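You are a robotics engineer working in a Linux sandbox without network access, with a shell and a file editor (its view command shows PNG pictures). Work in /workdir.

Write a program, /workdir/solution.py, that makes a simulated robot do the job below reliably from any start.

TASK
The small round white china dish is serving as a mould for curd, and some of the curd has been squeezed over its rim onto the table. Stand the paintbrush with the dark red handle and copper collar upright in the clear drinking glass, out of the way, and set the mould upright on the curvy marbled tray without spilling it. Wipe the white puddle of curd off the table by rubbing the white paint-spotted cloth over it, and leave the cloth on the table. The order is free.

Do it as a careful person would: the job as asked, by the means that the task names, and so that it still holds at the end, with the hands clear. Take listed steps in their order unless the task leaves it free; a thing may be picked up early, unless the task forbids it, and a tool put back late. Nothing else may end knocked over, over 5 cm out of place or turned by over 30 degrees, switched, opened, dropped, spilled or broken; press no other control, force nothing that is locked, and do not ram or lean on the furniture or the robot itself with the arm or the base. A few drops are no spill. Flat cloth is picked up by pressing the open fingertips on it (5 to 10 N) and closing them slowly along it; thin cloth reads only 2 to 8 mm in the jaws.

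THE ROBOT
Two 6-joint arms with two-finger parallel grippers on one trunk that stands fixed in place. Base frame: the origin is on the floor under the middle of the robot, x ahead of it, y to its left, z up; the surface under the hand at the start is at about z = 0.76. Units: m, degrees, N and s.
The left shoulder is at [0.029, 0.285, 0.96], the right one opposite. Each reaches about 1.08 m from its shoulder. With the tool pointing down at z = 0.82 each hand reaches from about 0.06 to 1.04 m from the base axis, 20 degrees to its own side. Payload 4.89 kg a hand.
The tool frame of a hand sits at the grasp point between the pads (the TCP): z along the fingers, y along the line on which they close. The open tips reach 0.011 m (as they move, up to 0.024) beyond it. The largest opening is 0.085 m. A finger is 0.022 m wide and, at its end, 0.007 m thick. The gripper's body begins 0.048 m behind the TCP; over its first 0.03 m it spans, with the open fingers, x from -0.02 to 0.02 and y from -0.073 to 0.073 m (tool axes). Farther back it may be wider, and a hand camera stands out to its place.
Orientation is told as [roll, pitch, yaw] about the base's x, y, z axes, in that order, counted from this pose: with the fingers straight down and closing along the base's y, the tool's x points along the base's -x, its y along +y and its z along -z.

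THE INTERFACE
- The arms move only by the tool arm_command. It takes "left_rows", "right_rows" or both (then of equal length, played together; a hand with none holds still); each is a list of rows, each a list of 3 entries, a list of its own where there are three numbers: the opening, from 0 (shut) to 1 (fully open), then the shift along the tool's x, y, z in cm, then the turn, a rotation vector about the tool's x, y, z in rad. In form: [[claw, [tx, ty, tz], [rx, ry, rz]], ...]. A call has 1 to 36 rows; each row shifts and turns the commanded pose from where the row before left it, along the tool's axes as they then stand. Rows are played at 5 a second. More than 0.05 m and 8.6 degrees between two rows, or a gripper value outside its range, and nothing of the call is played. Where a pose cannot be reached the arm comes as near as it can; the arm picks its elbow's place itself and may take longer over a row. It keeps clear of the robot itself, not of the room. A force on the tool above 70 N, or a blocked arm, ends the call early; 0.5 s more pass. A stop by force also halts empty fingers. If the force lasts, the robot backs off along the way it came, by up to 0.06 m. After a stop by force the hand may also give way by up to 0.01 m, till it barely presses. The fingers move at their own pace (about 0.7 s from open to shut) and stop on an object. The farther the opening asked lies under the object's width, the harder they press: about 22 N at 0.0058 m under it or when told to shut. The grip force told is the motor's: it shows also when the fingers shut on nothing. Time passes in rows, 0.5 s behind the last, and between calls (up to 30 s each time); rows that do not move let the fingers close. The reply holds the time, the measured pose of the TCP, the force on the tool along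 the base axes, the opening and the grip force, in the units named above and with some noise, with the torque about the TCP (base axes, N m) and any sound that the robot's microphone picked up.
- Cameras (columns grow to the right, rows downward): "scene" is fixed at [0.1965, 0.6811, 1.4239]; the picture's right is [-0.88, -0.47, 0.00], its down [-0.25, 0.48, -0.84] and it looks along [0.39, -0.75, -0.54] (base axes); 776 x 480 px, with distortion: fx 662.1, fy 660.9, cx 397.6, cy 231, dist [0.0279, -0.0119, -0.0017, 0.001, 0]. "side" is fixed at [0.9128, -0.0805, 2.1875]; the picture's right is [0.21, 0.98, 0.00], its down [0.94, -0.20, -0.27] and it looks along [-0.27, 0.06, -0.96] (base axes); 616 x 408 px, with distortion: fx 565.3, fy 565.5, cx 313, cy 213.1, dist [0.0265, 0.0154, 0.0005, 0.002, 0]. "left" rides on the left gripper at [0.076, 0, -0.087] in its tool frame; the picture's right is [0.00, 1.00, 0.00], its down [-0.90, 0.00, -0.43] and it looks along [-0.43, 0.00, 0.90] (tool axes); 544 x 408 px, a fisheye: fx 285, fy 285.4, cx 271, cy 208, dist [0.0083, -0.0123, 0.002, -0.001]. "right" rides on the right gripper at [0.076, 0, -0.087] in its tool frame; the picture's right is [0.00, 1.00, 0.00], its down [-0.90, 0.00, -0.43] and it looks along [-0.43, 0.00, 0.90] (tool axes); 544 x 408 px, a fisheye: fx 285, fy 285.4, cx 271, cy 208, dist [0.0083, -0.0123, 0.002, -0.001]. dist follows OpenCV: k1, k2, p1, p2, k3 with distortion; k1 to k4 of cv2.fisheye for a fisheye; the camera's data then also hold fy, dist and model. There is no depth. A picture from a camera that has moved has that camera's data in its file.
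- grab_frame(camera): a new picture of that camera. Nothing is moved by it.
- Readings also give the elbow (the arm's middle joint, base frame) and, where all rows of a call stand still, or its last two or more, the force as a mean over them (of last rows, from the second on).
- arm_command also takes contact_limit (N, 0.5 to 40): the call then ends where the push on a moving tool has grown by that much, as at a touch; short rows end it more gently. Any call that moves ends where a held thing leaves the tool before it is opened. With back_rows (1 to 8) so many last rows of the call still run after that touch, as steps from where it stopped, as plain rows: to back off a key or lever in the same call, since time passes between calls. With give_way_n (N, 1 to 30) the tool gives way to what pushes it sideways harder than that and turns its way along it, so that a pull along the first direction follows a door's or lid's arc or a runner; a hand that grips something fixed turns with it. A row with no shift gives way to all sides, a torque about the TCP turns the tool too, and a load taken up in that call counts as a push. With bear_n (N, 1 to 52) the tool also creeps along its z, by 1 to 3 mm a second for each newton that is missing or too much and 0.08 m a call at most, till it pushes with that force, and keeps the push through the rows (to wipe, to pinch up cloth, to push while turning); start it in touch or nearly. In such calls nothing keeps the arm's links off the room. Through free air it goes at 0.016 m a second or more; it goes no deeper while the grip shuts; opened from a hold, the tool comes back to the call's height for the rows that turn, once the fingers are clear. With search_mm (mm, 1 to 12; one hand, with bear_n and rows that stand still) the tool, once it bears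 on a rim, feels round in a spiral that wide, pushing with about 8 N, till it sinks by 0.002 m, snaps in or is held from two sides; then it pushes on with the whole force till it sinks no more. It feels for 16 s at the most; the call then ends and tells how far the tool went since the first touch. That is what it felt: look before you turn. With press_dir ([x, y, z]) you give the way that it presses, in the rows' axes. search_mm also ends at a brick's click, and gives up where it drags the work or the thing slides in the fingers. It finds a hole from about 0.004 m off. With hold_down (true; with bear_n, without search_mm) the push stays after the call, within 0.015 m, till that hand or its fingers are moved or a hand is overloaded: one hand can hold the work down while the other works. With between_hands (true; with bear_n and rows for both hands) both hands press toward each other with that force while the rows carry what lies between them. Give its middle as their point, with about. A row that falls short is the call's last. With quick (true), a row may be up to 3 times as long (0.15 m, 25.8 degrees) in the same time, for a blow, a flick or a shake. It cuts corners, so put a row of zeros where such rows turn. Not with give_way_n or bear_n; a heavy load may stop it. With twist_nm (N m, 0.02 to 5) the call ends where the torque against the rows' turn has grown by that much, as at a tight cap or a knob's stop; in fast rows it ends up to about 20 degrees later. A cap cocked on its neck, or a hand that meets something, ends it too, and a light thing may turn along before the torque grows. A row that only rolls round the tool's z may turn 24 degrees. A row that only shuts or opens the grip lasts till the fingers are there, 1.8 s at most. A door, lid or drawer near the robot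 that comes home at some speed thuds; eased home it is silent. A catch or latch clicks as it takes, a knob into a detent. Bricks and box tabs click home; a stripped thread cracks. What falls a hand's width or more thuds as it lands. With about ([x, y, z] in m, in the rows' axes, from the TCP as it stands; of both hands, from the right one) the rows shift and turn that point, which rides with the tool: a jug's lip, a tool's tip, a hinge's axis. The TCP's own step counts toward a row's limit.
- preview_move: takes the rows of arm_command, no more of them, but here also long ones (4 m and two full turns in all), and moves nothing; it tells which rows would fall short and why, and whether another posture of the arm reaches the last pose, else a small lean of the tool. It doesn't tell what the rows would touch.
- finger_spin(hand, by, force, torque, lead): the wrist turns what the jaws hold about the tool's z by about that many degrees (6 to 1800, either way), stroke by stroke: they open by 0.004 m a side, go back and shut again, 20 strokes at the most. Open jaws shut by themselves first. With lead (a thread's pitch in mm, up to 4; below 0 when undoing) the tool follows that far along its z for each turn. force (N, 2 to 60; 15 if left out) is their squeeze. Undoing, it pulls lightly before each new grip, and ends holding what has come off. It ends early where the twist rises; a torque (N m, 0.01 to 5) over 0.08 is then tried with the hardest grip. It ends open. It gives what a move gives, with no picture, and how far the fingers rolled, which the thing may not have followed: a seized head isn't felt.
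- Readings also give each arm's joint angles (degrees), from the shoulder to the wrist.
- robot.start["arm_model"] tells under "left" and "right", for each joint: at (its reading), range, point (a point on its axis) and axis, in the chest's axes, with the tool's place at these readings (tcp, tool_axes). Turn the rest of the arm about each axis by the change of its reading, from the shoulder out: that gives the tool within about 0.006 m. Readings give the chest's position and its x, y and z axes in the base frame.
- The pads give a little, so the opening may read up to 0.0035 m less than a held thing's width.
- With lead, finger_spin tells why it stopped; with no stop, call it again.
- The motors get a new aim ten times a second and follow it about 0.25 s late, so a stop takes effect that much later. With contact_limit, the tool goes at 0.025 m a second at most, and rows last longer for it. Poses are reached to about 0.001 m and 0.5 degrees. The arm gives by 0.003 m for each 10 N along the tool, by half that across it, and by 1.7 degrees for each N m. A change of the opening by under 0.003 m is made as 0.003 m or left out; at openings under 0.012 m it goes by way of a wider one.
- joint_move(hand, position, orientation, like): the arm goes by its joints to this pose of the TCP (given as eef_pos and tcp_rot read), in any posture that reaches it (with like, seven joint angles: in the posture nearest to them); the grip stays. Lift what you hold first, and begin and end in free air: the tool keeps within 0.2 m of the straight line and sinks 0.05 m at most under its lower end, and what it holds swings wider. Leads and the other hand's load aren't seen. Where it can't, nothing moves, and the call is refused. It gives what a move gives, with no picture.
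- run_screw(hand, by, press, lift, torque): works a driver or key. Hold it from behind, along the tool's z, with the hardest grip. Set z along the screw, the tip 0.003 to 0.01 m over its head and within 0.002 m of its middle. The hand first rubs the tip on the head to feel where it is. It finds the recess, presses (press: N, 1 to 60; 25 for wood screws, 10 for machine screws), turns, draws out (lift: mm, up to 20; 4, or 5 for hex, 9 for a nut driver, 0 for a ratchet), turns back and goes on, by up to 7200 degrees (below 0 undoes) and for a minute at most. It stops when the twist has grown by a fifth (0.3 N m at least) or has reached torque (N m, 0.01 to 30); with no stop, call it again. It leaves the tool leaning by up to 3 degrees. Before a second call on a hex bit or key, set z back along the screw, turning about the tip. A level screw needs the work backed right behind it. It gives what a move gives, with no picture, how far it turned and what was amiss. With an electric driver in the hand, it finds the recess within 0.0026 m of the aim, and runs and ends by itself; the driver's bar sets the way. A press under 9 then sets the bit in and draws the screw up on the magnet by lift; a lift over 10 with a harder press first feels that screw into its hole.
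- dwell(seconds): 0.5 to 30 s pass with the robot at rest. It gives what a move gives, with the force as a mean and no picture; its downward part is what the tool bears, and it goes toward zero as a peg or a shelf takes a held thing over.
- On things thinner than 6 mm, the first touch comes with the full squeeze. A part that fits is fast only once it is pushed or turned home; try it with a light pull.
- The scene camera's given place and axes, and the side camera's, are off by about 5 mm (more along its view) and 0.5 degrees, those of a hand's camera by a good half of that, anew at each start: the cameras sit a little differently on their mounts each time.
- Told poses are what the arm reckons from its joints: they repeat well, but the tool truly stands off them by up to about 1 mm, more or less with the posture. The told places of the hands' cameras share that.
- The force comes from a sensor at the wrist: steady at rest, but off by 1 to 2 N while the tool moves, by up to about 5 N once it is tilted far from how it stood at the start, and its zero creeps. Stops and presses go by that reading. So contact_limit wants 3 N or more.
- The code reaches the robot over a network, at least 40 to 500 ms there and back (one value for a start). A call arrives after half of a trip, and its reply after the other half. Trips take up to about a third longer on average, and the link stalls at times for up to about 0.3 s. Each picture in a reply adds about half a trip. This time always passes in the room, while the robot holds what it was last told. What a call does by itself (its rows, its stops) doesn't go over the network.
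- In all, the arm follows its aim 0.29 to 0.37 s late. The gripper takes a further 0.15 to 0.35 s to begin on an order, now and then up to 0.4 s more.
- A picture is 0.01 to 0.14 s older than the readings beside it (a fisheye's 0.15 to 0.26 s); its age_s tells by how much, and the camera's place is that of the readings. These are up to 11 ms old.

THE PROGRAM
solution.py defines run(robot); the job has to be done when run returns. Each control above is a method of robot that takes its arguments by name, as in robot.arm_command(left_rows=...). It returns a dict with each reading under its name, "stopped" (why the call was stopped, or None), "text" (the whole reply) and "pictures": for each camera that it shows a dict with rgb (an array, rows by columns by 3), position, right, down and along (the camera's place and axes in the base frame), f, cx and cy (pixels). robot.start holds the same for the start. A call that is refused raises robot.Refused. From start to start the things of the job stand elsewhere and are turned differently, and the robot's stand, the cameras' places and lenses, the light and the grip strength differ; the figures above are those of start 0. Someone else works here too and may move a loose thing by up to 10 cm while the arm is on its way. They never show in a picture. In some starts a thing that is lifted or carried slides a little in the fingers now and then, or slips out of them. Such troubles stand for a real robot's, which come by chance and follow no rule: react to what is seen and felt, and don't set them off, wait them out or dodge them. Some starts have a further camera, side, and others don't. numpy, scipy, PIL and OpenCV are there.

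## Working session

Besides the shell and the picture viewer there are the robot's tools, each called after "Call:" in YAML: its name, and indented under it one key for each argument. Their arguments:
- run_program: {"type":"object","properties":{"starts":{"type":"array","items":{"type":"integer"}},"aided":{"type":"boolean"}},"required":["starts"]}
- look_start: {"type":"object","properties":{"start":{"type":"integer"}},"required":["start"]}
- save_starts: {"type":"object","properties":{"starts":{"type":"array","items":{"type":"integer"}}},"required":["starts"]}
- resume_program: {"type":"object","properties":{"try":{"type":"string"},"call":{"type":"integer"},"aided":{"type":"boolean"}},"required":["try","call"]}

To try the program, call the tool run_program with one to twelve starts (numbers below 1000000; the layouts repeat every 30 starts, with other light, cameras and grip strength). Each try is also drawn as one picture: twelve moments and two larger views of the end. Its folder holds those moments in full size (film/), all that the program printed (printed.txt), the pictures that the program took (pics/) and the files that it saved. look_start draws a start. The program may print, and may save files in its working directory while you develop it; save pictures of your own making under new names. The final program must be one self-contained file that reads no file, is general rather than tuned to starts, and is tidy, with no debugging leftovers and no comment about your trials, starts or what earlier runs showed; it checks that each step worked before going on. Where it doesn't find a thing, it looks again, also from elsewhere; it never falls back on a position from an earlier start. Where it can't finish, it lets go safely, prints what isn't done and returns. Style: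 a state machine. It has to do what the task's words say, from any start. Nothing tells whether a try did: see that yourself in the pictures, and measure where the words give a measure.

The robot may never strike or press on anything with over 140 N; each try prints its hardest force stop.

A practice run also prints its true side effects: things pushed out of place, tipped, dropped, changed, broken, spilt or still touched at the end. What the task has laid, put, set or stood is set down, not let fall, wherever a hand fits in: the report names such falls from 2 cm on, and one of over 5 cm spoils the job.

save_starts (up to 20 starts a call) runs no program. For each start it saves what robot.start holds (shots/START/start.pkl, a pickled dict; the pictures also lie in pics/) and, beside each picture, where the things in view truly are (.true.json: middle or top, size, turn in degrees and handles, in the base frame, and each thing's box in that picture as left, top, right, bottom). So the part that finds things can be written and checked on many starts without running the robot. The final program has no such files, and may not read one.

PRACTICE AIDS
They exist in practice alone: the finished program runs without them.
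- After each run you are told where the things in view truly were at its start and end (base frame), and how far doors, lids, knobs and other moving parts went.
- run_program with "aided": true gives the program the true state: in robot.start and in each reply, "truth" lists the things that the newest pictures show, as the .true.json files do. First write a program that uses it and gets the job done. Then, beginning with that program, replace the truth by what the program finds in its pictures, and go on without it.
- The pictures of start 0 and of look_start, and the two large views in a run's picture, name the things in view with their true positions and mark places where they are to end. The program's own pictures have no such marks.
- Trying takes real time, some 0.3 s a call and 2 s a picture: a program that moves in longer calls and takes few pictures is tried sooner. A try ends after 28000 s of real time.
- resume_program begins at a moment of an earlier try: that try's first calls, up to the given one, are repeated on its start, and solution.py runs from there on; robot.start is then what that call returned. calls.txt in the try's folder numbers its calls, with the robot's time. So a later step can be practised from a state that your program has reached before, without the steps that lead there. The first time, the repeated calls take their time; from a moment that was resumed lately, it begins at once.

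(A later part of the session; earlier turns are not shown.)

```bash
cd /workdir; cat src/c_hand.py
```

```text
# ---------------------------------------------------------------- the arms

class Hand:
    """One arm with its gripper and its camera."""

    ARM_SPAN, ARM_OFFSET, WRIST_LINK, TOOL_LENGTH = 0.80, 0.127, 0.1, 0.242

    def __init__(self, robot, side):
        self.robot, self.side = robot, side
        self.sign = 1.0 if side == "left" else -1.0
        self.reading = robot.start
        self.opening = float(robot.start[side + "_grip_width"])
        self.load = None
        self.camera_shift = np.zeros(3)
        first_joint = robot.start["arm_model"][side]["point"][0]
        self.shoulder = np.add(robot.start["chest position"], first_joint)

    @property
    def pose(self):
        roll, pitch, yaw = self.reading[self.side + "_tcp_rot"]
        return Pose(np.array(self.reading[self.side + "_eef_pos"], float), tool_axes(yaw, pitch, roll))

    @property
    def width(self):
        return self.reading[self.side + "_grip_width"]

    def bearing(self, point):
        """Azimuth in which the arm points when its wrist is over the point."""
        out = point - self.shoulder
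        aside = np.arcsin(min(1.0, self.ARM_OFFSET / np.hypot(out[0], out[1])))
        return azimuth_of(out) + self.sign * np.degrees(aside)

    def spare_reach(self, pose):
        """How much farther the arm could stretch at this pose; below 0 it is not to be used."""
        along = pose.axes[:, 2]
        wrist = pose.position - along * self.TOOL_LENGTH
        across = heading(self.bearing(wrist) + 90.0)
        link = unit(np.cross(along, across))
        joint = wrist + self.sign * across * self.ARM_OFFSET - link * self.WRIST_LINK
        twist = azimuth_of([-pose.axes[:, 0] @ link, -pose.axes[:, 0] @ np.cross(link, along)])
        span = np.linalg.norm(joint - self.shoulder)
        if abs(twist) > 160 or abs(along @ across) > 0.88 or joint[2] < TABLE + 0.125:
            return -1.0
        return min(self.ARM_SPAN - span, span - 0.22)

    def play(self, rows, **options):
        """Play rows; True if they ran to their end."""
        for first in range(0, len(rows), 36):
            self.reading = self.robot.arm_command(**{self.side + "_rows": rows[first:first + 36]}, **options)
            if self.reading["stopped"]:
                return False
        return True

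    def row(self, shift=(0, 0, 0), turn=(0, 0, 0)):
        return [min(1.0, self.opening / FULL_OPENING), [100.0 * float(s) for s in shift], [float(t) for t in turn]]

    def rows_to(self, goal, step, turn_step, eased):
        """Rows along the straight line to the goal, none longer than step and turn_step."""
        position, axes = self.pose
        shift = goal.position - position
        turn = Rotation.from_matrix(axes.T @ goal.axes).as_rotvec()
        steps = max(np.linalg.norm(shift) / step, np.degrees(np.linalg.norm(turn)) / turn_step)
        count = max(1, int(np.ceil(steps + (2 if eased else 0))))
        index = np.arange(count)
        shares = np.minimum(np.minimum(index + 1, count - index), 3.0 if eased else 1.0)
        rows = []
        for share in shares / shares.sum():
            rows.append(self.row(axes.T @ shift * share, turn * share))
            axes = axes @ Rotation.from_rotvec(turn * share).as_matrix()
        return rows

    def move(self, goal, step=0.035, turn_step=6.0):
        """Move through free air; anything but arriving with the load in hand is a setback."""
        finished = self.play(self.rows_to(goal, step, turn_step, eased=True))
        self.check_load()
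        if not finished:
            raise Setback("the %s arm was stopped: %s" % (self.side, self.reading["stopped"]))
        if np.linalg.norm(self.pose.position - goal.position) > 0.012:
            raise Setback("the %s arm fell short of its goal" % self.side)

    def feel(self, goal, step=0.003, force=4.0):
        """Move slowly toward the goal; True if something was touched on the way."""
        return not self.play(self.rows_to(goal, step, 3.0, eased=False), contact_limit=force)

    def nudge(self, shift):
        self.play([self.row(self.pose.axes.T @ shift), self.row(), self.row()])

    def set_opening(self, opening):
        self.opening = opening
        self.play([self.row()] * 4)

    def shut(self):
        self.opening = 0.0
        self.play([self.row()])
        self.play([self.row()] * 2)

    def release(self, opening):
        self.load = None
        self.set_opening(opening)

    def check_load(self):
        if self.load and self.width < 0.0015:
            lost, self.load = self.load, None
            raise Setback("the %s slipped out of the fingers" % lost)

    def rise(self):
        """Go up to the travel height, drawing in where the arm is at full stretch."""
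        position, axes = self.pose
        if position[2] < TRAVEL_HEIGHT - 0.01:
            goal = Pose(at(position, TRAVEL_HEIGHT), axes)
            self.move(self.within_reach(goal))

    def within_reach(self, pose):
        """The pose, drawn in toward the shoulder as far as need be."""
        inward = unit(at(self.shoulder - pose.position, 0.0))
        for pull in np.arange(0.0, 0.4, 0.01):
            if self.spare_reach(shifted(pose, inward * pull)) >= 0:
                return shifted(pose, inward * pull)
        return pose

    def travel(self, goal):
        """Go to a pose over the top of everything that stands on the table."""
        start = self.pose
        turn = np.degrees(Rotation.from_matrix(start.axes.T @ goal.axes).magnitude())
        if gap(start.position, goal.position) > 0.05 or turn > 25:
            self.rise()
            start = self.pose
            over = self.within_reach(Pose(at(goal.position, max(goal.position[2], TRAVEL_HEIGHT)), goal.axes))
            if turn > 50:
                middle = (start.position + over.position) / 2
                bearing = self.bearing(middle)
                yaws = [wrap(azimuth_of(pose.axes[:, 1]) - 90.0 - bearing) for pose in (start, over)]
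                self.move(self.within_reach(Pose(middle, tool_axes(bearing + np.mean(yaws)))))
            self.move(over)
        if np.linalg.norm(self.pose.position - goal.position) > 0.002 or turn <= 25:
            self.move(goal)

    def park(self):
        self.travel(Pose(self.shoulder + [0.36, self.sign * 0.22, 0.17], tool_axes(self.sign * 20.0)))

    def look(self):
        picture = self.robot.grab_frame(camera=self.side)["pictures"][self.side]
        return View(picture, self.pose.axes @ self.camera_shift, self.opening)
```

```bash
cd /workdir; cat src/d_job.py
```

```text
# ---------------------------------------------------------------- planning

BRUSH_OPENING, DISH_OPENING, CLOTH_OPENING = 0.034, 0.026, 0.068
BRUSH_LEAN = 4.5                            # against the rim, with its foot near the same wall
BRUSH_AT_RIM = 0.0312                       # from the glass's axis
PINCH_DEPTH = 0.0105                        # the fingertips stay above the curd


def brush_grip(brush, tilt, along=0.116):
    """Pose that takes a lying brush, the tool leaning by tilt over its bristles."""
    axes = tool_axes(azimuth_of(brush.axis), tilt)
    axes = turn_onto(unit(at(brush.axis, 0.0)), brush.axis) @ axes
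    position = brush.foot + brush.axis * along - axes[:, 2] * 0.014
    corner = FINGER_TIP * abs(axes[2, 2]) + FINGER_HALF_WIDTH * abs(axes[2, 0])
    position[2] = max(position[2], TABLE + 0.001 + corner)
    return Pose(position, axes)


def standing_pose(held, glass, azimuth):
    """Pose in which the held brush stands on the glass's floor and leans on the rim nearest the hand."""
    toward = -heading(azimuth)
    slope = np.tan(np.radians(BRUSH_LEAN))
    axes = tool_axes(azimuth, -45.0)
    axes = turn_onto(axes @ held.axis, unit(UP + toward * slope)) @ axes
    foot = at(glass, GLASS_FLOOR) + toward * (BRUSH_AT_RIM - slope * (GLASS_RIM - GLASS_FLOOR))
    return Pose(foot - axes @ held.foot, axes)


def over_glass(pose, azimuth, height):
    """The standing pose, raised and brought toward the middle of the glass."""
    return shifted(pose, UP * height + heading(azimuth) * 0.018)


def dish_grip(dish, azimuth, floor=TABLE):
    """Pose that pinches the dish's wall on the side of the azimuth."""
    axes = tool_axes(azimuth - 90.0, 0.0, -DISH_FLARE)
    rim = at(dish, floor + DISH_HEIGHT) + heading(azimuth) * (DISH_RADIUS - 0.0015)
    return Pose(rim - axes[:, 2] * (FINGER_TIP - PINCH_DEPTH), axes)


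def best_of(options, merit):
    """The option of the highest merit, or None if none has a merit of at least 0."""
    best = max(options, key=merit, default=None)
    return best if best is not None and merit(best) >= 0 else None


def rating(hand, poses, opening, posts):
    """Merit of a set of poses: below 0 if one is out of reach or too near to something."""
    reach = min(hand.spare_reach(pose) for pose in poses)
    room = min(clearance(pose, opening, posts) for pose in poses) - 0.004
    return min(reach, room) if min(reach, room) < 0 else min(reach, 0.04) + 2 * min(room, 0.04) + 0.05


def rubbing_path(points, margin=0.012, pitch=0.016):
    """Strokes to and fro over the points, first along y and then along x."""
    low, high = points.min(axis=0) - margin, points.max(axis=0) + margin
    path = []
    for axis in (1, 0):
        lanes = np.linspace(low[1 - axis], high[1 - axis], int(np.ceil((high - low)[1 - axis] / pitch)) + 1)
        for index, lane in enumerate(lanes if axis else lanes[::-1]):
            for end in (low[axis], high[axis])[::1 if index % 2 == 0 else -1]:
                path.append((lane, end) if axis else (end, lane))


# ---------------------------------------------------------------- the job

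class Job:
    """The state machine: each state is a method that returns the next state."""

    CHORES = {"brush": "the brush is not standing in the glass",
              "dish": "the mould is not on the tray",
              "puddle": "the puddle is not wiped up"}
    TRIES = 8

    def __init__(self, robot):
        self.robot = robot
        self.hands = [Hand(robot, "left"), Hand(robot, "right")]
        self.hand = self.hands[0]
        self.done = set()
        self.tries = Counter()
        self.glass = self.dish = self.tray = self.brush = self.cloth = self.puddle = None

    def run(self):
        state = self.survey
        while state:
            try:
                state = state()
            except (Setback, self.robot.Refused) as setback:
                print("Setback:", setback)
                state = None if state == self.recover else self.recover
        for chore, text in self.CHORES.items():
            if chore not in self.done:
                print("Not done:", text)

    # -- helpers

    def use(self, hand):
        """Make this the working hand, with the other one out of its way."""
        self.hand = hand
        for other in self.hands:
            if other is not hand and other.sign * other.pose.position[1] < abs(other.shoulder[1]) + 0.2:
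                other.park()
        return hand

    def posts(self, *but):
        posts = {}
        if self.glass is not None:
            posts["glass"] = Post(self.glass, GLASS_RADIUS + 0.002, GLASS_RIM)
        if self.dish is not None:
            posts["dish"] = Post(self.dish, DISH_RADIUS, TABLE + DISH_HEIGHT + 0.004)
        posts = [post for name, post in posts.items() if name not in but]
        if self.brush is not None and "brush" not in but:
            for point in self.brush.foot + np.outer([0.1, 0.13, 0.16, 0.19], self.brush.axis):
                posts.append(Post(point, 0.012, point[2] + 0.004))
        return posts

    def view_from_above(self, hand, point, height=0.17):
        """A picture of the place from nearly straight above."""
        yaw = hand.bearing(point)
        poses = [Pose(at(point, TABLE + height) + heading(yaw) * ahead, tool_axes(yaw, pitch))
                 for ahead, pitch in ((0.03, 0.0), (-0.02, 0.0), (-0.06, -12.0), (-0.1, -25.0))]
        for pose in poses:
            if clearance(pose, hand.opening, self.posts()) < 0.03:
                pose = Pose(at(pose.position, TRAVEL_HEIGHT), pose.axes)
            if hand.spare_reach(pose) >= 0:
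                break
        hand.travel(hand.within_reach(pose))
        return hand.look()

    # -- states

    def survey(self):
        self.tries["survey"] += 1
        views = []
        for x, pitch in ((0.44, 0.0), (0.76, -10.0)):
            for hand, y in zip(self.hands, (0.13, -0.2)):
                hand.opening = FULL_OPENING
                hand.travel(Pose(np.array([x, y, TABLE + 0.31]), tool_axes(0.0, pitch)))
                views.append(hand.look())
        views.append(View(self.robot.grab_frame(camera="scene")["pictures"]["scene"]))
        self.glass, self.dish, self.tray = find_glass(views), find_dish(views), find_tray(views)
        self.brush, self.cloth, self.puddle = find_lying_brush(views), find_cloth(views), find_puddle(views)
        return self.choose

    def choose(self):
        for chore, state in (("brush", self.pick_brush), ("dish", self.pick_dish), ("puddle", self.pinch_cloth)):
            if chore not in self.done and self.tries[chore] < self.TRIES:
                self.tries[chore] += 1
                return state
        return self.finish

    def stand_azimuth(self, hand, held):
        straight = azimuth_of(self.glass - hand.shoulder) + hand.sign * 7.0

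        def merit(azimuth):
            pose = standing_pose(held, self.glass, azimuth)
            poses = [pose, over_glass(pose, azimuth, 0.1)]
            value = rating(hand, poses, BRUSH_OPENING, self.posts("glass", "brush"))
            return value if value < 0 else value - 0.0003 * abs(azimuth - straight)

        return best_of(straight + np.arange(-40.0, 41.0, 10.0), merit)

    def pick_brush(self):
        def merit(option):
            hand, tilt = option
            grip = brush_grip(self.brush, tilt)
            if self.stand_azimuth(hand, in_tool(grip, self.brush)) is None:
                return -1.0
            value = rating(hand, [grip, shifted(grip, UP * 0.1)], BRUSH_OPENING, self.posts("brush"))
            return value if value < 0 else value + 0.004 * tilt

        option = best_of(product(self.hands, (45.0, 37.0, 30.0)), merit)
        if option is None:
            raise Setback("no hand can take the brush to the glass")
        hand, tilt = self.use(option[0]), option[1]
        hand.opening = BRUSH_OPENING
        views = [self.view_from_above(hand, self.brush.foot + self.brush.axis * 0.09)]
        for height in (0.1, 0.025):
            hand.travel(shifted(brush_grip(self.brush, tilt), UP * height))
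            views = [views[0], hand.look()]
            brush = find_lying_brush(views, self.brush)
            moved, self.brush = gap(brush.foot, self.brush.foot) > 0.012, brush
            if moved:
                return self.choose
        grip = brush_grip(self.brush, tilt)
        if hand.feel(grip, step=0.005):
            hand.nudge(UP * 0.001)
        hand.shut()
        hand.load = "brush"
        hand.check_load()
        self.held = in_tool(hand.pose, self.brush)
        self.brush = None
        hand.move(shifted(hand.pose, UP * 0.05), step=0.015)
        self.held = find_held_brush(hand.look(), hand.pose, self.held)
        return self.carry_brush

    def carry_brush(self):
        hand = self.hand
        azimuth = self.azimuth = self.stand_azimuth(hand, self.held)
        pose = over_glass(standing_pose(self.held, self.glass, azimuth), azimuth, 0.125)
        hand.travel(hand.within_reach(Pose(pose.position - heading(azimuth) * 0.13, tool_axes(azimuth, -28.0))))
        self.glass = find_glass([hand.look()], self.glass)
        for height in (0.1, 0.045):
            pose = over_glass(standing_pose(self.held, self.glass, azimuth), azimuth, height)
            hand.move(pose, step=0.02)
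            view = hand.look()
            self.held = find_held_brush(view, hand.pose, self.held)
            glass = find_glass([view], self.glass)
            moved, self.glass = gap(glass, self.glass) > 0.012, glass
            if moved:
                return self.carry_brush
        return self.stand_brush

    def stand_brush(self):
        hand = self.hand
        pose = standing_pose(self.held, self.glass, self.azimuth)
        hand.move(over_glass(pose, self.azimuth, 0.016), step=0.01, turn_step=3.0)
        hand.move(shifted(pose, UP * 0.008), step=0.005)
        hand.feel(shifted(pose, -UP * 0.012), step=0.001, force=3.0)
        hand.nudge(UP * 0.0005)
        hand.look()
        hand.release(0.009)
        for opening in (0.014, 0.038):
            hand.set_opening(opening)
        hand.move(shifted(hand.pose, -hand.pose.axes[:, 2] * 0.07), step=0.015)
        return self.check_brush

    def check_brush(self):
        hand = self.hand
        views = [hand.look()]
        aside = Pose(hand.pose.position + heading(self.azimuth - 90.0 * hand.sign) * 0.08 + UP * 0.08
                     - heading(self.azimuth) * 0.04, tool_axes(self.azimuth + 15.0 * hand.sign, -28.0))
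        hand.move(shifted(hand.pose, UP * 0.04 - heading(self.azimuth) * 0.03))
        hand.move(hand.within_reach(aside))
        views.append(hand.look())
        self.glass = find_glass(views, self.glass)
        self.brush = find_standing_brush(views, self.glass)
        self.done.add("brush")
        self.tries["straighten"] += 1
        if lean_of(self.brush.axis) > 20 and self.tries["straighten"] < 5:
            return self.straighten_brush
        return self.choose

    def straighten_brush(self):
        hand, brush = self.hand, self.brush

        def grip_for(option):
            azimuth, angle = option
            axes = tool_axes(azimuth, -angle)
            axes = turn_onto(UP, brush.axis) @ axes
            return Pose(brush.foot + brush.axis * 0.131 - axes[:, 2] * 0.012, axes)

        def merit(option):
            grip = grip_for(option)
            value = rating(hand, [grip, shifted(grip, -grip.axes[:, 2] * 0.06)], 0.042, self.posts("brush"))
            if value < 0 or self.stand_azimuth(hand, in_tool(grip, brush)) is None or grip.axes[2, 2] > -0.38:
                return -1.0
            return value + 0.001 * option[1] - 0.0003 * abs(option[0] - self.azimuth)

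        option = best_of(product(self.azimuth + np.arange(-30.0, 31.0, 15.0), (45.0, 36.0, 27.0)), merit)
        if option is None:
            return self.choose
        grip = grip_for(option)
        hand.opening = 0.042
        hand.move(shifted(grip, UP * 0.04 - grip.axes[:, 2] * 0.1))
        hand.move(shifted(grip, -grip.axes[:, 2] * 0.06), step=0.02)
        hand.look()
        hand.feel(grip, step=0.005)
        hand.shut()
        hand.load = "brush"
        hand.check_load()
        self.held = in_tool(hand.pose, brush)
        self.brush = None
        self.done.discard("brush")
        hand.move(shifted(hand.pose, brush.axis * 0.025 + UP * 0.004), step=0.005)
        self.azimuth = self.stand_azimuth(hand, self.held)
        pose = over_glass(standing_pose(self.held, self.glass, self.azimuth), self.azimuth, 0.045)
        hand.move(pose, step=0.008, turn_step=3.0)
        view = hand.look()
        self.held = find_held_brush(view, hand.pose, self.held)
        self.glass = find_glass([view], self.glass)
        return self.stand_brush

    def pinch_azimuth(self, hand, place, floor, prefer):
        def merit(azimuth):
            grip = dish_grip(place, azimuth, floor)
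            value = rating(hand, [grip, shifted(grip, UP * 0.08)], DISH_OPENING, self.posts("dish"))
            return value if value < 0 else value - 0.0002 * abs(wrap(azimuth - prefer))

        return best_of(np.arange(0.0, 360.0, 10.0), merit)

    def pick_dish(self):
        hand = self.use(self.hands[0])
        hand.opening = DISH_OPENING
        self.tray = find_tray([self.view_from_above(hand, self.tray)], self.tray)
        azimuth = self.azimuth = self.pinch_azimuth(hand, self.dish, TABLE, hand.bearing(self.dish) + 110.0)
        for height in (0.09, 0.02):
            grip = dish_grip(self.dish, azimuth)
            hand.travel(shifted(grip, -grip.axes[:, 2] * height))
            dish = find_dish([hand.look()], self.dish)
            moved, self.dish = gap(dish, self.dish) > 0.012, dish
            if moved:
                return self.choose
        if hand.feel(dish_grip(self.dish, azimuth), step=0.004, force=3.0):
            raise Setback("the fingers met the dish")
        hand.shut()
        hand.load = "dish"
        hand.check_load()
        hand.look()
        return self.carry_dish

    def carry_dish(self):
        hand = self.hand
        goal_azimuth = self.pinch_azimuth(hand, self.tray, TRAY_FLOOR, self.azimuth)
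        start, start_azimuth = self.dish, self.azimuth
        hand.move(dish_grip(start, start_azimuth, TRAY_RIM + 0.014), step=0.008)
        hand.look()
        for share in (0.33, 0.66, 1.0):
            place = start + (self.tray - start) * share
            self.azimuth = start_azimuth + wrap(goal_azimuth - start_azimuth) * share
            hand.move(dish_grip(place, self.azimuth, TRAY_RIM + 0.014), step=0.018, turn_step=3.0)
            view = hand.look()
        self.tray = find_tray([view], self.tray)
        hand.move(dish_grip(self.tray, self.azimuth, TRAY_FLOOR + 0.012), step=0.008)
        hand.feel(dish_grip(self.tray, self.azimuth, TRAY_FLOOR - 0.006), step=0.002, force=3.0)
        hand.release(0.018)
        hand.move(shifted(hand.pose, -hand.pose.axes[:, 2] * 0.09), step=0.012)
        self.dish = find_dish([hand.look()], self.tray)
        self.done.add("dish")
        return self.choose

    def pinch_cloth(self):
        hand = self.use(self.hands[0])
        hand.opening = CLOTH_OPENING
        self.puddle = find_puddle([self.view_from_above(hand, self.puddle.mean(axis=0))])
        self.cloth = find_cloth([self.view_from_above(hand, self.cloth)], self.cloth)

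        def merit(yaw):
            value = rating(hand, [Pose(at(self.cloth, TABLE + 0.02), tool_axes(yaw))], CLOTH_OPENING, self.posts())
            return value if value < 0 else value - 0.0002 * abs(yaw)

        axes = tool_axes(best_of(np.arange(-90.0, 91.0, 15.0), merit))
        hand.travel(Pose(at(self.cloth, TABLE + 0.05), axes))
        self.cloth = find_cloth([hand.look()], self.cloth)
        hand.feel(Pose(at(self.cloth, TABLE + 0.008), axes), step=0.004, force=5.0)
        rows = [hand.row()] * 3
        for hand.opening in np.append(np.linspace(CLOTH_OPENING, 0.0, 17), [0.0] * 3):
            rows.append(hand.row())
        hand.play(rows, bear_n=7.0)
        hand.load = "cloth"
        hand.move(Pose(at(self.cloth, TABLE + 0.15), axes), step=0.02)
        hand.look()
        return self.wipe

    def wipe(self):
        hand = self.hand
        axes = hand.pose.axes
        middle = self.puddle.mean(axis=0)
        hand.move(Pose(at(middle, TABLE + 0.15), axes), step=0.025)
        hand.move(Pose(at(middle, TABLE + 0.05), axes), step=0.012)
        hand.feel(Pose(at(middle, TABLE + 0.02), axes), step=0.004, force=5.0)
        hand.play([hand.row()] * 15, bear_n=8.0)
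        rows, here = [], middle[:2]
        for point in rubbing_path(self.puddle[:, :2]):
            count = int(np.ceil(gap(point, here) / 0.012))
            rows += [hand.row(axes.T @ at(point - here, 0.0) / count * [1, 1, 0])] * count
            here = point
        hand.play(rows, bear_n=8.0)
        hand.check_load()
        hand.move(Pose(at(hand.pose.position, TABLE + 0.15), axes), step=0.015)
        hand.move(Pose(at(self.cloth, TABLE + 0.15), axes), step=0.025)
        hand.move(Pose(at(self.cloth, TABLE + 0.05), axes), step=0.015)
        hand.feel(Pose(at(self.cloth, TABLE + 0.028), axes), step=0.004, force=4.0)
        hand.release(CLOTH_OPENING)
        hand.move(shifted(hand.pose, UP * 0.12), step=0.02)
        self.view_from_above(hand, self.cloth)
        self.view_from_above(hand, middle, 0.12)
        self.robot.grab_frame(camera="scene")
        self.done.add("puddle")
        return self.choose

    def recover(self):
        for hand in self.hands:
            hand.rise()
        return self.finish

    def finish(self):
        for hand in self.hands:
            hand.rise()


def run(robot):
    Job(robot).run()
```

```bash
cd /workdir; cat dev/build.sh dev/patch_log.py dev/patch_truth.py dev/cam.py dev/mont.py dev/table.py; ls runs runs/011_start31
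```

```text
#!/bin/bash
# build.sh [final|log|truth]
cd /workdir; cat src/a_head.py src/b_vision.py src/c_hand.py src/d_job.py > solution.py
[ "$1" != final ] && cat dev/patch_log.py >> solution.py
[ "$1" = truth ] && cat dev/patch_truth.py >> solution.py
[ -n "$2" ] && cat $2 >> solution.py
python3 -m py_compile solution.py && wc -l solution.py


# ================= development only =================
import pickle, sys, json, traceback
class Spy:
    def __init__(s, robot):
        s.r=robot; s.start=robot.start; s.Refused=robot.Refused; s.last=robot.start; s.log=[]; s.f=open('trace.txt','w'); s.n=0; s.T={}; s.note(robot.start)
    def note(s,r):
        for t in r.get('truth',[]):
            if t['name']!='brush tuft': s.T[t['name']]=t
        s.tufts=[t['centre'] for t in r.get('truth',[]) if t['name']=='brush tuft']
    def where(s):
        return '/'.join(f.name for f in traceback.extract_stack()[:-2] if f.name not in('run','<module>','play','call') and 'solution' in f.filename)
    def __getattr__(s,name):
        def call(**k):
            r=getattr(s.r,name)(**k); s.n+=1; s.note(r); w=s.where()
            if 'left_eef_pos' in r: s.last=r
            L=s.last; tr=''
            if 'truth' in r:
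                now={t['name']:t for t in r['truth']}
                for n in ('dark red round brush','water glass','china mixing dish','marbled tray','blotting cloth'):
                    if n in now: tr+=' %s%s%s'%(n.split()[-1][:2],str(now[n]['centre']).replace(' ',''),now[n].get('tilt',''))
            if name=='arm_command':
                h='left' if 'left_rows' in k else 'right'
                o={a:b for a,b in k.items() if 'rows' not in a}
                s.f.write('%d %s %s n%d %s t%.0f %s %s F%s w%.4f g%.0f q%s %s |%s\n'%(s.n,w,h[0],len(k[h+'_rows']),o or '',L['clock'],L[h+'_eef_pos'],L[h+'_tcp_rot'],L[h+'_force'],L[h+'_grip_width'],L[h+'_finger_force'],[round(q) for q in L[h+'_joint angles']],r['stopped'] or '',tr))
                extra=[x for x in r if not x.startswith(('left','right','chest')) and x not in('stopped','text','clock','truth','pictures')]
                if extra: s.f.write('    EXTRA %s\n'%{x:r[x] for x in extra})
            elif name=='grab_frame':
                c=k['camera']
                s.log.append(dict(n=s.n,where=w,cam=c,pic=r['pictures'][c],T=dict(s.T),tufts=s.tufts,read={a:b for a,b in L.items() if a.startswith(('left','right'))}))
                s.f.write('%d %s LOOK %s |%s\n'%(s.n,w,c,tr))
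            s.f.flush()
            return r
        return call
SPY=None
def run(robot):
    global SPY
    SPY=Spy(robot)
    try: Job(SPY).run()
    finally:
        for e in SPY.log:
            e['pic']=dict(e['pic']); e['pic']['png']=cv2.imencode('.png',np.asarray(e['pic'].pop('rgb')))[1]
        pickle.dump(SPY.log,open('log.pkl','wb'))
def _c(n): return np.array(SPY.T[n]['centre'],float)
def find_glass(views,near=None): return _c('water glass')
def find_dish(views,near=None): return _c('china mixing dish')
def find_tray(views,near=None): return _c('marbled tray')-heading(SPY.T['marbled tray']['yaw']+90)*0.046
def find_cloth(views,near=None): return _c('blotting cloth')
def find_puddle(views):
    t=np.array(SPY.T['white table']['top']); c=t+[-0.33,-0.366,0]
    return c+np.array([[-0.035,-0.043,0],[0.035,0.043,0]])
def find_lying_brush(views,near=None):
    c=_c('dark red round brush'); u=heading(SPY.T['dark red round brush']['yaw']+90)
    for t in SPY.tufts:
        if abs(np.linalg.norm(t-c)-0.094)<0.002 and abs(t[2]-c[2])<0.02: u=unit(t-c)
    return Stick(c-u*0.0885,u)
def find_standing_brush(views,glass):
    c=_c('dark red round brush'); tl=np.radians(SPY.T['dark red round brush']['tilt'])
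    u=unit(at(c-_c('water glass'),0))*np.sin(tl)+UP*np.cos(tl)
    print('lean',SPY.T['dark red round brush']['tilt'])
    return Stick(c-u*0.0885,u)
def find_held_brush(view,pose,held):
    c=_c('dark red round brush'); b=in_base(pose,held)
    d=pose.axes.T@(c-b.foot-b.axis*0.0885); dt=SPY.T['dark red round brush']['tilt']-lean_of(b.axis)
    if np.linalg.norm(d)>0.003 or abs(dt)>2: print('inhand',SPY.n,np.round(d*1000),round(dt))
    return Stick(held.foot+d*[1,0,1],held.axis)
import numpy as np, cv2
class View:
    def __init__(s,p):
        s.rgb=np.asarray(p['rgb']); s.pos=np.array(p['position'],float)
        s.R=np.array([p['right'],p['down'],p['along']],float)
        s.f=np.array([p['f'],p.get('fy',p['f'])]); s.c=np.array([p['cx'],p['cy']])
        s.fish=p.get('model')=='fisheye'; s.k=np.array(p.get('dist',np.zeros(5)),float)
    def project(s,P):
        Q=(np.asarray(P,float)-s.pos)@s.R.T
        x,y,z=Q[...,0],Q[...,1],Q[...,2]
        if s.fish:
            r=np.hypot(x,y)+1e-12; t=np.arctan2(r,z); t2=t*t
            d=t*(1+t2*(s.k[0]+t2*(s.k[1]+t2*(s.k[2]+t2*s.k[3]))))/r
            u,v=x*d,y*d; ok=t<1.2
        else:
            ok=z>0.05; z=np.maximum(z,0.05); x=x/z;y=y/z;r2=x*x+y*y
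            g=1+r2*(s.k[0]+r2*(s.k[1]+r2*s.k[4]))
            u=x*g+2*s.k[2]*x*y+s.k[3]*(r2+2*x*x); v=y*g+s.k[2]*(r2+2*y*y)+2*s.k[3]*x*y
            ok&=r2<2.0
        uv=np.stack([u,v],-1)*s.f+s.c
        uv[~ok]=-1000
        return uv
    def ortho(s,c,half,z,res):
        n=int(round(half/res)); a=np.arange(-n,n+1)*res
        X,Y=np.meshgrid(c[0]+a,c[1]+a,indexing='ij')
        uv=s.project(np.stack([X,Y,np.full_like(X,z)],-1)).astype(np.float32)
        return cv2.remap(s.rgb,uv[...,0],uv[...,1],cv2.INTER_CUBIC)
import pickle,cv2,numpy as np
def mont(ims,cols,w,h,labels=None):
    rows=(len(ims)+cols-1)//cols
    M=np.zeros((rows*h,cols*w,3),np.uint8)
    for i,im in enumerate(ims):
        if im is None: continue
        s=min(w/im.shape[1],h/im.shape[0])
        r=cv2.resize(im,(int(im.shape[1]*s),int(im.shape[0]*s)),interpolation=cv2.INTER_AREA if s<1 else cv2.INTER_CUBIC)
        if labels: cv2.putText(r,str(labels[i]),(4,18),0,0.6,(255,255,0),2)
        M[(i//cols)*h:(i//cols)*h+r.shape[0],(i%cols)*w:(i%cols)*w+r.shape[1]]=r
    return M
def save(p,im): cv2.imwrite(p,im[...,::-1] if im.ndim==3 else im)
if __name__=='__main__':
  for k in range(0,30,6):
    ims=[pickle.load(open(f'shots/{s}/start.pkl','rb'))['pictures']['scene']['rgb'] for s in range(k,k+6)]
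    save(f'view/scene{k}.png',mont(ims,2,776,480,list(range(k,k+6))))
import json,pickle,glob,os,sys
import numpy as np
def truth(s):
    T={}
    for f in sorted(glob.glob(f'/workdir/shots/{s}/pics/*.true.json')):
        for t in json.load(open(f))['things']:
            T.setdefault(t['name'],t)
    return T
if __name__=='__main__':
  names=set()
  for s in range(30):
    T=truth(s); st=pickle.load(open(f'shots/{s}/start.pkl','rb'))
    names|=set(T)
    print('==',s,list(st['pictures']),st['left_eef_pos'],st['right_eef_pos'],st['chest position'], st['pictures']['scene']['position'])
    for n in ['dark red round brush','water glass','china mixing dish','marbled tray','blotting cloth','white table']:
        t=T.get(n)
        if t is None: print('   ',n,'MISSING'); continue
        print('   ',n[:14].ljust(14),{k:v for k,v in t.items() if k in('centre','top','size','yaw','tilt','foot_top_z','corners','top_z')})
  print(names)
runs:
003_start2
004_start2
005_start1
005_start2
005_start3
005_start4
006_start28
007_start28
008_start28
009_start28
010_start28
011_start31
011_start34

runs/011_start31:
calls.txt
film
film.png
log.pkl
pics
printed.txt
solution.py
trace.txt
```

```bash
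cd /workdir; grep -n -E "pinch_cloth|wipe|recover" runs/011_start31/trace.txt | cut -c1-260; echo; grep -n -E "pinch_cloth|wipe|recover" runs/011_start34/trace.txt | cut -c1-260
```

```text
127:123 pinch_cloth/view_from_above/travel/rise/move l n6  t192 [0.8265, 0.2744, 1.0299] [-11.9, 0.2, -20.2] F[-0.7, -1.2, -0.2] w0.0680 g0 q[-3, 43, 0, 47, 85, 79, -23]  | br[0.802,0.066,0.859]12 gl[0.835,0.055,0.806]0 di[0.806,0.216,0.778]0 tr[0.851,0.216,0.
128:124 pinch_cloth/view_from_above/travel/move l n15  t196 [0.4708, 0.0184, 1.0304] [-0.3, -0.2, -31.3] F[0.0, 0.1, -0.2] w0.0680 g0 q[31, 11, 0, 95, 106, 90, -1]  | br[0.802,0.066,0.859]12 gl[0.835,0.055,0.806]0 di[0.806,0.216,0.778]0 tr[0.851,0.216,0.77]0 c
129:125 pinch_cloth/view_from_above/travel/move l n5  t197 [0.4712, 0.0182, 0.9298] [0.3, 0.1, -31.8] F[-0.4, 0.0, 0.6] w0.0680 g0 q[31, 16, 0, 104, 120, 90, -1]  | br[0.802,0.066,0.859]12 gl[0.835,0.055,0.806]0 di[0.806,0.216,0.778]0 tr[0.851,0.216,0.77]0 cl[
130:126 pinch_cloth/view_from_above/look LOOK left | br[0.802,0.066,0.859]12 gl[0.835,0.055,0.806]0 di[0.806,0.216,0.778]0 tr[0.851,0.216,0.77]0 cl[0.638,0.013,0.763]
131:127 pinch_cloth/view_from_above/travel/rise/move l n5  t199 [0.4705, 0.0187, 1.0302] [0.3, 0.0, -31.8] F[0.0, 0.3, -0.1] w0.0680 g0 q[31, 11, 0, 94, 106, 90, -1]  | br[0.802,0.066,0.859]12 gl[0.835,0.055,0.806]0 di[0.806,0.216,0.778]0 tr[0.851,0.216,0.77]0
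132:128 pinch_cloth/view_from_above/travel/move l n8  t202 [0.6656, 0.0003, 1.0291] [-0.3, 0.0, -25.0] F[-0.5, 0.1, 0.0] w0.0680 g0 q[24, 34, 0, 63, 96, 90, -1]  | br[0.802,0.066,0.859]12 gl[0.835,0.055,0.806]0 di[0.806,0.216,0.778]0 tr[0.851,0.216,0.77]0 cl[0
133:129 pinch_cloth/view_from_above/travel/move l n5  t203 [0.6653, 0.001, 0.9307] [0.0, 0.4, -24.5] F[0.0, 0.4, 0.9] w0.0680 g0 q[24, 37, 0, 72, 108, 90, 0]  | br[0.802,0.066,0.859]12 gl[0.835,0.055,0.806]0 di[0.806,0.216,0.778]0 tr[0.851,0.216,0.77]0 cl[0.63
134:130 pinch_cloth/view_from_above/look LOOK left | br[0.802,0.066,0.859]12 gl[0.835,0.055,0.806]0 di[0.806,0.216,0.778]0 tr[0.851,0.216,0.77]0 cl[0.638,0.013,0.763]
135:131 pinch_cloth/travel/move l n7  t206 [0.6388, 0.0126, 0.8096] [0.0, -0.6, -0.1] F[-0.1, 0.2, 0.8] w0.0680 g0 q[24, 41, 0, 86, 127, 90, 24]  | br[0.802,0.066,0.859]12 gl[0.835,0.055,0.806]0 di[0.806,0.216,0.778]0 tr[0.851,0.216,0.77]0 cl[0.638,0.013,0.763
136:132 pinch_cloth/look LOOK left | br[0.802,0.066,0.859]12 gl[0.835,0.055,0.806]0 di[0.806,0.216,0.778]0 tr[0.851,0.216,0.77]0 cl[0.638,0.013,0.763]
137:133 pinch_cloth/feel l n11 {'contact_limit': 5.0} t208 [0.6389, 0.0124, 0.7795] [0.1, 0.1, -0.2] F[-0.9, 0.4, 3.3] w0.0683 g1 q[24, 43, 0, 86, 129, 90, 24] stopped in row 11 (left hand): the force on the tool changed by as much as was asked; the commanded 
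139:134 pinch_cloth l n23 {'bear_n': 7.0} t211 [0.6391, 0.0125, 0.7829] [-0.1, -0.2, -0.1] F[-1.0, 0.3, 2.2] w0.0541 g0 q[24, 43, 0, 86, 129, 90, 24] stopped in row 8 (left hand): the held thing left the tool; the commanded pose is now the measured one | br[0.
141:135 pinch_cloth/move l n9  t214 [0.6383, 0.0131, 0.9098] [-0.2, -0.4, -0.1] F[-0.7, -0.2, -0.1] w0.0000 g16 q[24, 34, 0, 81, 115, 90, 24]  | br[0.802,0.066,0.859]12 gl[0.835,0.055,0.806]0 di[0.806,0.216,0.778]0 tr[0.851,0.216,0.77]0 cl[0.64,0.012,0.763]
142:136 recover/rise/move l n6  t216 [0.6384, 0.0131, 1.0292] [-0.1, 0.1, -0.1] F[-0.8, 0.5, -1.0] w0.0000 g16 q[24, 29, 0, 70, 99, 90, 24]  | br[0.802,0.066,0.859]12 gl[0.835,0.055,0.806]0 di[0.806,0.216,0.778]0 tr[0.851,0.216,0.77]0 cl[0.64,0.012,0.763]

81:79 pinch_cloth/view_from_above/travel/rise/move l n6  t137 [0.8341, 0.2234, 1.0297] [-11.8, 0.5, 20.4] F[0.6, 0.6, -0.3] w0.0680 g0 q[1, 40, 0, 54, 98, 79, 22]  | br[0.972,-0.044,0.843]38 gl[0.994,-0.054,0.806]0 di[0.855,0.165,0.778]0 tr[0.901,0.166,0.77]0 
82:80 pinch_cloth/view_from_above/travel/move l n8  t139 [0.6768, 0.0959, 1.0293] [-0.1, -0.3, -6.5] F[0.4, 0.7, 0.0] w0.0676 g0 q[17, 28, 0, 72, 100, 90, 10]  | br[0.972,-0.044,0.843]38 gl[0.994,-0.054,0.806]0 di[0.855,0.165,0.778]0 tr[0.901,0.166,0.77]0 cl[0
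83:81 pinch_cloth/view_from_above/travel/move l n8  t142 [0.5196, -0.0325, 1.0299] [0.3, 0.2, -33.2] F[0.9, 0.3, 0.1] w0.0680 g0 q[33, 21, 0, 82, 102, 90, 0]  | br[0.972,-0.044,0.843]38 gl[0.994,-0.054,0.806]0 di[0.855,0.165,0.778]0 tr[0.901,0.166,0.77]0 cl[0.
84:82 pinch_cloth/view_from_above/travel/move l n5  t144 [0.5202, -0.0324, 0.9297] [-0.4, 0.0, -33.1] F[0.6, 0.2, 0.3] w0.0676 g0 q[32, 25, 0, 91, 116, 90, -1]  | br[0.972,-0.044,0.843]38 gl[0.994,-0.054,0.806]0 di[0.855,0.165,0.778]0 tr[0.901,0.166,0.77]0 cl[
85:83 pinch_cloth/view_from_above/look LOOK left | br[0.972,-0.044,0.843]38 gl[0.994,-0.054,0.806]0 di[0.855,0.165,0.778]0 tr[0.901,0.166,0.77]0 cl[0.688,-0.037,0.763]
86:84 pinch_cloth/view_from_above/travel/rise/move l n5  t146 [0.5203, -0.0323, 1.0297] [-0.4, 0.0, -33.2] F[0.6, 0.3, -0.3] w0.0680 g0 q[32, 20, 0, 82, 103, 90, -1]  | br[0.972,-0.044,0.843]38 gl[0.994,-0.054,0.806]0 di[0.855,0.165,0.778]0 tr[0.901,0.166,0.77
87:85 pinch_cloth/view_from_above/travel/move l n8  t149 [0.7148, -0.0503, 1.0301] [0.1, 0.0, -26.4] F[0.4, 0.4, 0.1] w0.0680 g0 q[26, 46, 0, 42, 88, 90, 0]  | br[0.972,-0.044,0.843]38 gl[0.994,-0.054,0.806]0 di[0.855,0.165,0.778]0 tr[0.901,0.166,0.77]0 cl[0.6
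88:86 pinch_cloth/view_from_above/travel/move l n5  t150 [0.7149, -0.05, 0.9302] [0.1, 0.1, -26.4] F[0.6, 0.2, 0.2] w0.0676 g0 q[26, 47, 0, 54, 101, 90, 0]  | br[0.972,-0.044,0.843]38 gl[0.994,-0.054,0.806]0 di[0.855,0.165,0.778]0 tr[0.901,0.166,0.77]0 cl[0.68
89:87 pinch_cloth/view_from_above/look LOOK left | br[0.972,-0.044,0.843]38 gl[0.994,-0.054,0.806]0 di[0.855,0.165,0.778]0 tr[0.901,0.166,0.77]0 cl[0.688,-0.037,0.763]
90:88 pinch_cloth/travel/rise/move l n5  t153 [0.7151, -0.0502, 1.0302] [0.1, 0.0, -26.4] F[0.3, 0.2, 0.0] w0.0680 g0 q[26, 46, 0, 42, 88, 90, 0]  | br[0.972,-0.044,0.843]38 gl[0.994,-0.054,0.806]0 di[0.855,0.165,0.778]0 tr[0.901,0.166,0.77]0 cl[0.688,-0.037,0
91:89 pinch_cloth/travel/move l n7  t155 [0.6881, -0.037, 1.0305] [0.1, 0.0, -0.4] F[0.2, -0.1, 0.2] w0.0680 g0 q[26, 40, 0, 52, 92, 90, 26]  | br[0.972,-0.044,0.843]38 gl[0.994,-0.054,0.806]0 di[0.855,0.165,0.778]0 tr[0.901,0.166,0.77]0 cl[0.688,-0.037,0.763]
92:90 pinch_cloth/travel/move l n9  t158 [0.6879, -0.0369, 0.8094] [-0.1, 0.0, 0.1] F[0.3, 0.1, 0.5] w0.0676 g0 q[26, 49, 0, 70, 119, 90, 26]  | br[0.972,-0.044,0.843]38 gl[0.994,-0.054,0.806]0 di[0.855,0.165,0.778]0 tr[0.901,0.166,0.77]0 cl[0.688,-0.037,0.763
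93:91 pinch_cloth/look LOOK left | br[0.972,-0.044,0.843]38 gl[0.994,-0.054,0.806]0 di[0.855,0.165,0.778]0 tr[0.901,0.166,0.77]0 cl[0.688,-0.037,0.763]
94:92 pinch_cloth/feel l n11 {'contact_limit': 5.0} t161 [0.6886, -0.0373, 0.7801] [-0.1, -0.1, 0.1] F[0.0, 0.5, 2.8] w0.0680 g0 q[26, 51, 0, 70, 122, 90, 26] stopped in row 11 (left hand): the force on the tool changed by as much as was asked; the commanded p
96:93 pinch_cloth l n23 {'bear_n': 7.0} t167 [0.6883, -0.0372, 0.7867] [0.3, 0.0, 0.1] F[0.1, 0.2, 7.4] w0.0124 g25 q[26, 51, 0, 70, 121, 90, 26]  | br[0.972,-0.044,0.843]38 gl[0.994,-0.054,0.806]0 di[0.855,0.165,0.778]0 tr[0.901,0.166,0.77]0 cl[0.689,-0.039,0
97:94 pinch_cloth/move l n9  t170 [0.6875, -0.0368, 0.9067] [-0.2, 0.2, 0.1] F[0.2, 0.2, 0.0] w0.0076 g24 q[26, 43, 0, 64, 108, 90, 26]  | br[0.972,-0.044,0.843]38 gl[0.994,-0.054,0.806]0 di[0.855,0.165,0.778]0 tr[0.901,0.166,0.77]0 cl[0.689,-0.035,0.865]
98:95 pinch_cloth/look LOOK left | br[0.972,-0.044,0.843]38 gl[0.994,-0.054,0.806]0 di[0.855,0.165,0.778]0 tr[0.901,0.166,0.77]0 cl[0.689,-0.036,0.865]
99:96 wipe/move l n10  t173 [0.4949, -0.0149, 0.9096] [-0.2, 0.2, 0.1] F[0.5, 0.2, 0.2] w0.0076 g25 q[32, 23, 0, 98, 121, 90, 32]  | br[0.972,-0.044,0.843]38 gl[0.994,-0.054,0.806]0 di[0.855,0.165,0.778]0 tr[0.901,0.166,0.77]0 cl[0.496,-0.013,0.867]
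100:97 wipe/move l n11  t176 [0.4953, -0.0165, 0.8098] [-0.2, 0.2, 0.1] F[0.9, 0.3, 0.8] w0.0076 g25 q[32, 31, 0, 103, 134, 90, 32]  | br[0.972,-0.044,0.843]38 gl[0.994,-0.054,0.806]0 di[0.855,0.165,0.778]0 tr[0.901,0.166,0.77]0 cl[0.498,-0.015,0.778]
101:98 wipe/feel l n8 {'contact_limit': 5.0} t178 [0.4958, -0.0171, 0.7958] [-0.3, 0.2, 0.1] F[0.6, -0.1, 3.3] w0.0076 g25 q[32, 32, 0, 103, 136, 90, 32] stopped in row 7 (left hand): the force on the tool changed by as much as was asked; the commanded pose no
103:99 wipe l n15 {'bear_n': 8.0} t182 [0.4957, -0.0167, 0.7944] [-0.5, -0.1, 0.1] F[0.8, -0.8, 7.7] w0.0076 g25 q[32, 32, 0, 104, 136, 90, 32]  | br[0.972,-0.044,0.843]38 gl[0.994,-0.054,0.806]0 di[0.855,0.165,0.778]0 tr[0.901,0.166,0.77]0 cl[0.497,-0.017,0.7
104:100 wipe l n36 {'bear_n': 8.0} t190 [0.48, -0.0173, 0.7935] [-0.7, -0.1, 0.0] F[0.7, -3.0, 8.8] w0.0076 g25 q[33, 32, 0, 106, 138, 90, 33]  | br[0.972,-0.044,0.843]38 gl[0.994,-0.054,0.806]0 di[0.855,0.165,0.778]0 tr[0.901,0.166,0.77]0 cl[0.478,-0.021,0.76
105:101 wipe l n36 {'bear_n': 8.0} t198 [0.5269, -0.0155, 0.7933] [-0.3, -0.1, 0.1] F[0.7, 3.2, 7.8] w0.0076 g24 q[31, 35, 0, 100, 134, 90, 31]  | br[0.972,-0.044,0.843]38 gl[0.994,-0.054,0.806]0 di[0.855,0.165,0.778]0 tr[0.901,0.166,0.77]0 cl[0.526,-0.014,0.7
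106:102 wipe l n36 {'bear_n': 8.0} t207 [0.531, 0.0232, 0.7937] [-0.4, -0.2, 0.1] F[3.3, 0.9, 8.1] w0.0076 g25 q[27, 32, 0, 104, 137, 90, 28]  | br[0.972,-0.044,0.843]38 gl[0.994,-0.054,0.806]0 di[0.855,0.165,0.778]0 tr[0.901,0.166,0.77]0 cl[0.532,0.023,0.769]
107:103 wipe l n36 {'bear_n': 8.0} t215 [0.5295, -0.0248, 0.7935] [-0.4, 0.1, 0.0] F[-2.6, 1.2, 8.4] w0.0076 g25 q[31, 36, 0, 98, 134, 90, 31]  | br[0.972,-0.044,0.843]38 gl[0.994,-0.054,0.806]0 di[0.855,0.165,0.778]0 tr[0.901,0.166,0.77]0 cl[0.526,-0.025,0.76
108:104 wipe l n31 {'bear_n': 8.0} t222 [0.4499, -0.0722, 0.7938] [-0.5, -0.2, 0.1] F[3.2, 0.7, 7.5] w0.0076 g25 q[39, 34, 0, 102, 136, 90, 39]  | br[0.972,-0.044,0.843]38 gl[0.994,-0.054,0.806]0 di[0.855,0.165,0.778]0 tr[0.901,0.166,0.77]0 cl[0.452,-0.072,0.7
109:105 wipe/move l n10  t225 [0.4488, -0.0722, 0.9066] [0.0, 0.4, 0.1] F[0.1, 0.1, -0.1] w0.0076 g25 q[39, 24, 0, 96, 120, 90, 39]  | br[0.972,-0.044,0.843]38 gl[0.994,-0.054,0.806]0 di[0.855,0.165,0.778]0 tr[0.901,0.166,0.77]0 cl[0.451,-0.072,0.862]
110:106 wipe/move l n12  t228 [0.6874, -0.0371, 0.909] [-0.3, 0.2, 0.1] F[0.6, 0.4, -0.2] w0.0076 g25 q[26, 43, 0, 64, 108, 90, 26]  | br[0.972,-0.044,0.843]38 gl[0.994,-0.054,0.806]0 di[0.855,0.165,0.778]0 tr[0.901,0.166,0.77]0 cl[0.689,-0.037,0.865]
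111:107 wipe/move l n9  t231 [0.688, -0.0367, 0.8106] [-0.3, 0.2, 0.1] F[0.6, 0.4, 0.7] w0.0076 g25 q[26, 49, 0, 70, 118, 90, 26]  | br[0.972,-0.044,0.843]38 gl[0.994,-0.054,0.806]0 di[0.855,0.165,0.778]0 tr[0.901,0.166,0.77]0 cl[0.692,-0.034,0.777]
112:108 wipe/feel l n6 {'contact_limit': 4.0} t233 [0.6885, -0.0367, 0.797] [-0.3, 0.2, 0.1] F[0.2, 0.7, 2.9] w0.0076 g24 q[26, 50, 0, 70, 120, 90, 26] stopped in row 6 (left hand): the force on the tool changed by as much as was asked; the commanded pose now 
114:109 wipe/release/set_opening l n4  t235 [0.6884, -0.0368, 0.7963] [0.0, 0.5, 0.1] F[0.1, 0.3, 0.6] w0.0680 g0 q[26, 50, 0, 70, 119, 90, 26]  | br[0.972,-0.044,0.843]38 gl[0.994,-0.054,0.806]0 di[0.855,0.165,0.778]0 tr[0.901,0.166,0.77]0 cl[0.691,-0.038,0.7
115:110 wipe/move l n8  t238 [0.6871, -0.0368, 0.9168] [-0.1, 0.5, 0.1] F[0.5, 0.6, 0.1] w0.0684 g0 q[26, 43, 0, 64, 106, 90, 26]  | br[0.972,-0.044,0.843]38 gl[0.994,-0.054,0.806]0 di[0.855,0.165,0.778]0 tr[0.901,0.166,0.77]0 cl[0.692,-0.037,0.772]
116:111 wipe/view_from_above/travel/rise/move l n6  t240 [0.6868, -0.0369, 1.0292] [-0.1, 0.5, 0.1] F[0.5, 0.3, 0.2] w0.0684 g0 q[26, 40, 0, 52, 92, 90, 26]  | br[0.972,-0.044,0.843]38 gl[0.994,-0.054,0.806]0 di[0.855,0.165,0.778]0 tr[0.901,0.166,0.77]0 cl[0.6
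117:112 wipe/view_from_above/travel/move l n7  t242 [0.7146, -0.0502, 1.0304] [0.1, 0.1, -26.5] F[0.0, 0.7, 0.1] w0.0680 g0 q[26, 46, 0, 42, 88, 90, 0]  | br[0.972,-0.044,0.843]38 gl[0.994,-0.054,0.806]0 di[0.855,0.165,0.778]0 tr[0.901,0.166,0.77]0 cl[0.692,-0
118:113 wipe/view_from_above/travel/move l n5  t244 [0.7152, -0.0504, 0.9291] [0.1, 0.1, -26.9] F[0.4, 0.8, 0.2] w0.0680 g0 q[26, 47, 0, 54, 101, 90, -1]  | br[0.972,-0.044,0.843]38 gl[0.994,-0.054,0.806]0 di[0.855,0.165,0.778]0 tr[0.901,0.166,0.77]0 cl[0.692,
119:114 wipe/view_from_above/look LOOK left | br[0.972,-0.044,0.843]38 gl[0.994,-0.054,0.806]0 di[0.855,0.165,0.778]0 tr[0.901,0.166,0.77]0 cl[0.692,-0.037,0.772]
120:115 wipe/view_from_above/travel/rise/move l n5  t246 [0.7149, -0.0503, 1.0306] [0.1, -0.1, -26.9] F[0.0, 0.6, 0.5] w0.0684 g0 q[26, 46, 0, 42, 88, 90, -1]  | br[0.972,-0.044,0.843]38 gl[0.994,-0.054,0.806]0 di[0.855,0.165,0.778]0 tr[0.901,0.166,0.77]0 cl[0
121:116 wipe/view_from_above/travel/move l n8  t249 [0.5199, -0.0327, 1.0293] [0.1, -0.4, -33.1] F[0.8, 0.1, 0.6] w0.0680 g0 q[33, 20, 0, 83, 103, 90, 0]  | br[0.972,-0.044,0.843]38 gl[0.994,-0.054,0.806]0 di[0.855,0.165,0.778]0 tr[0.901,0.166,0.77]0 cl[0.692,
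122:117 wipe/view_from_above/travel/move l n7  t251 [0.5196, -0.0323, 0.8797] [0.2, 0.3, -33.0] F[0.4, 0.6, 0.9] w0.0680 g0 q[33, 28, 0, 94, 122, 90, 0]  | br[0.972,-0.044,0.843]38 gl[0.994,-0.054,0.806]0 di[0.855,0.165,0.778]0 tr[0.901,0.166,0.77]0 cl[0.692,-
123:118 wipe/view_from_above/look LOOK left | br[0.972,-0.044,0.843]38 gl[0.994,-0.054,0.806]0 di[0.855,0.165,0.778]0 tr[0.901,0.166,0.77]0 cl[0.692,-0.037,0.772]
124:119 wipe LOOK scene | br[0.972,-0.044,0.843]38 gl[0.994,-0.054,0.806]0 di[0.855,0.165,0.778]0 tr[0.901,0.166,0.77]0 cl[0.692,-0.037,0.772]
```

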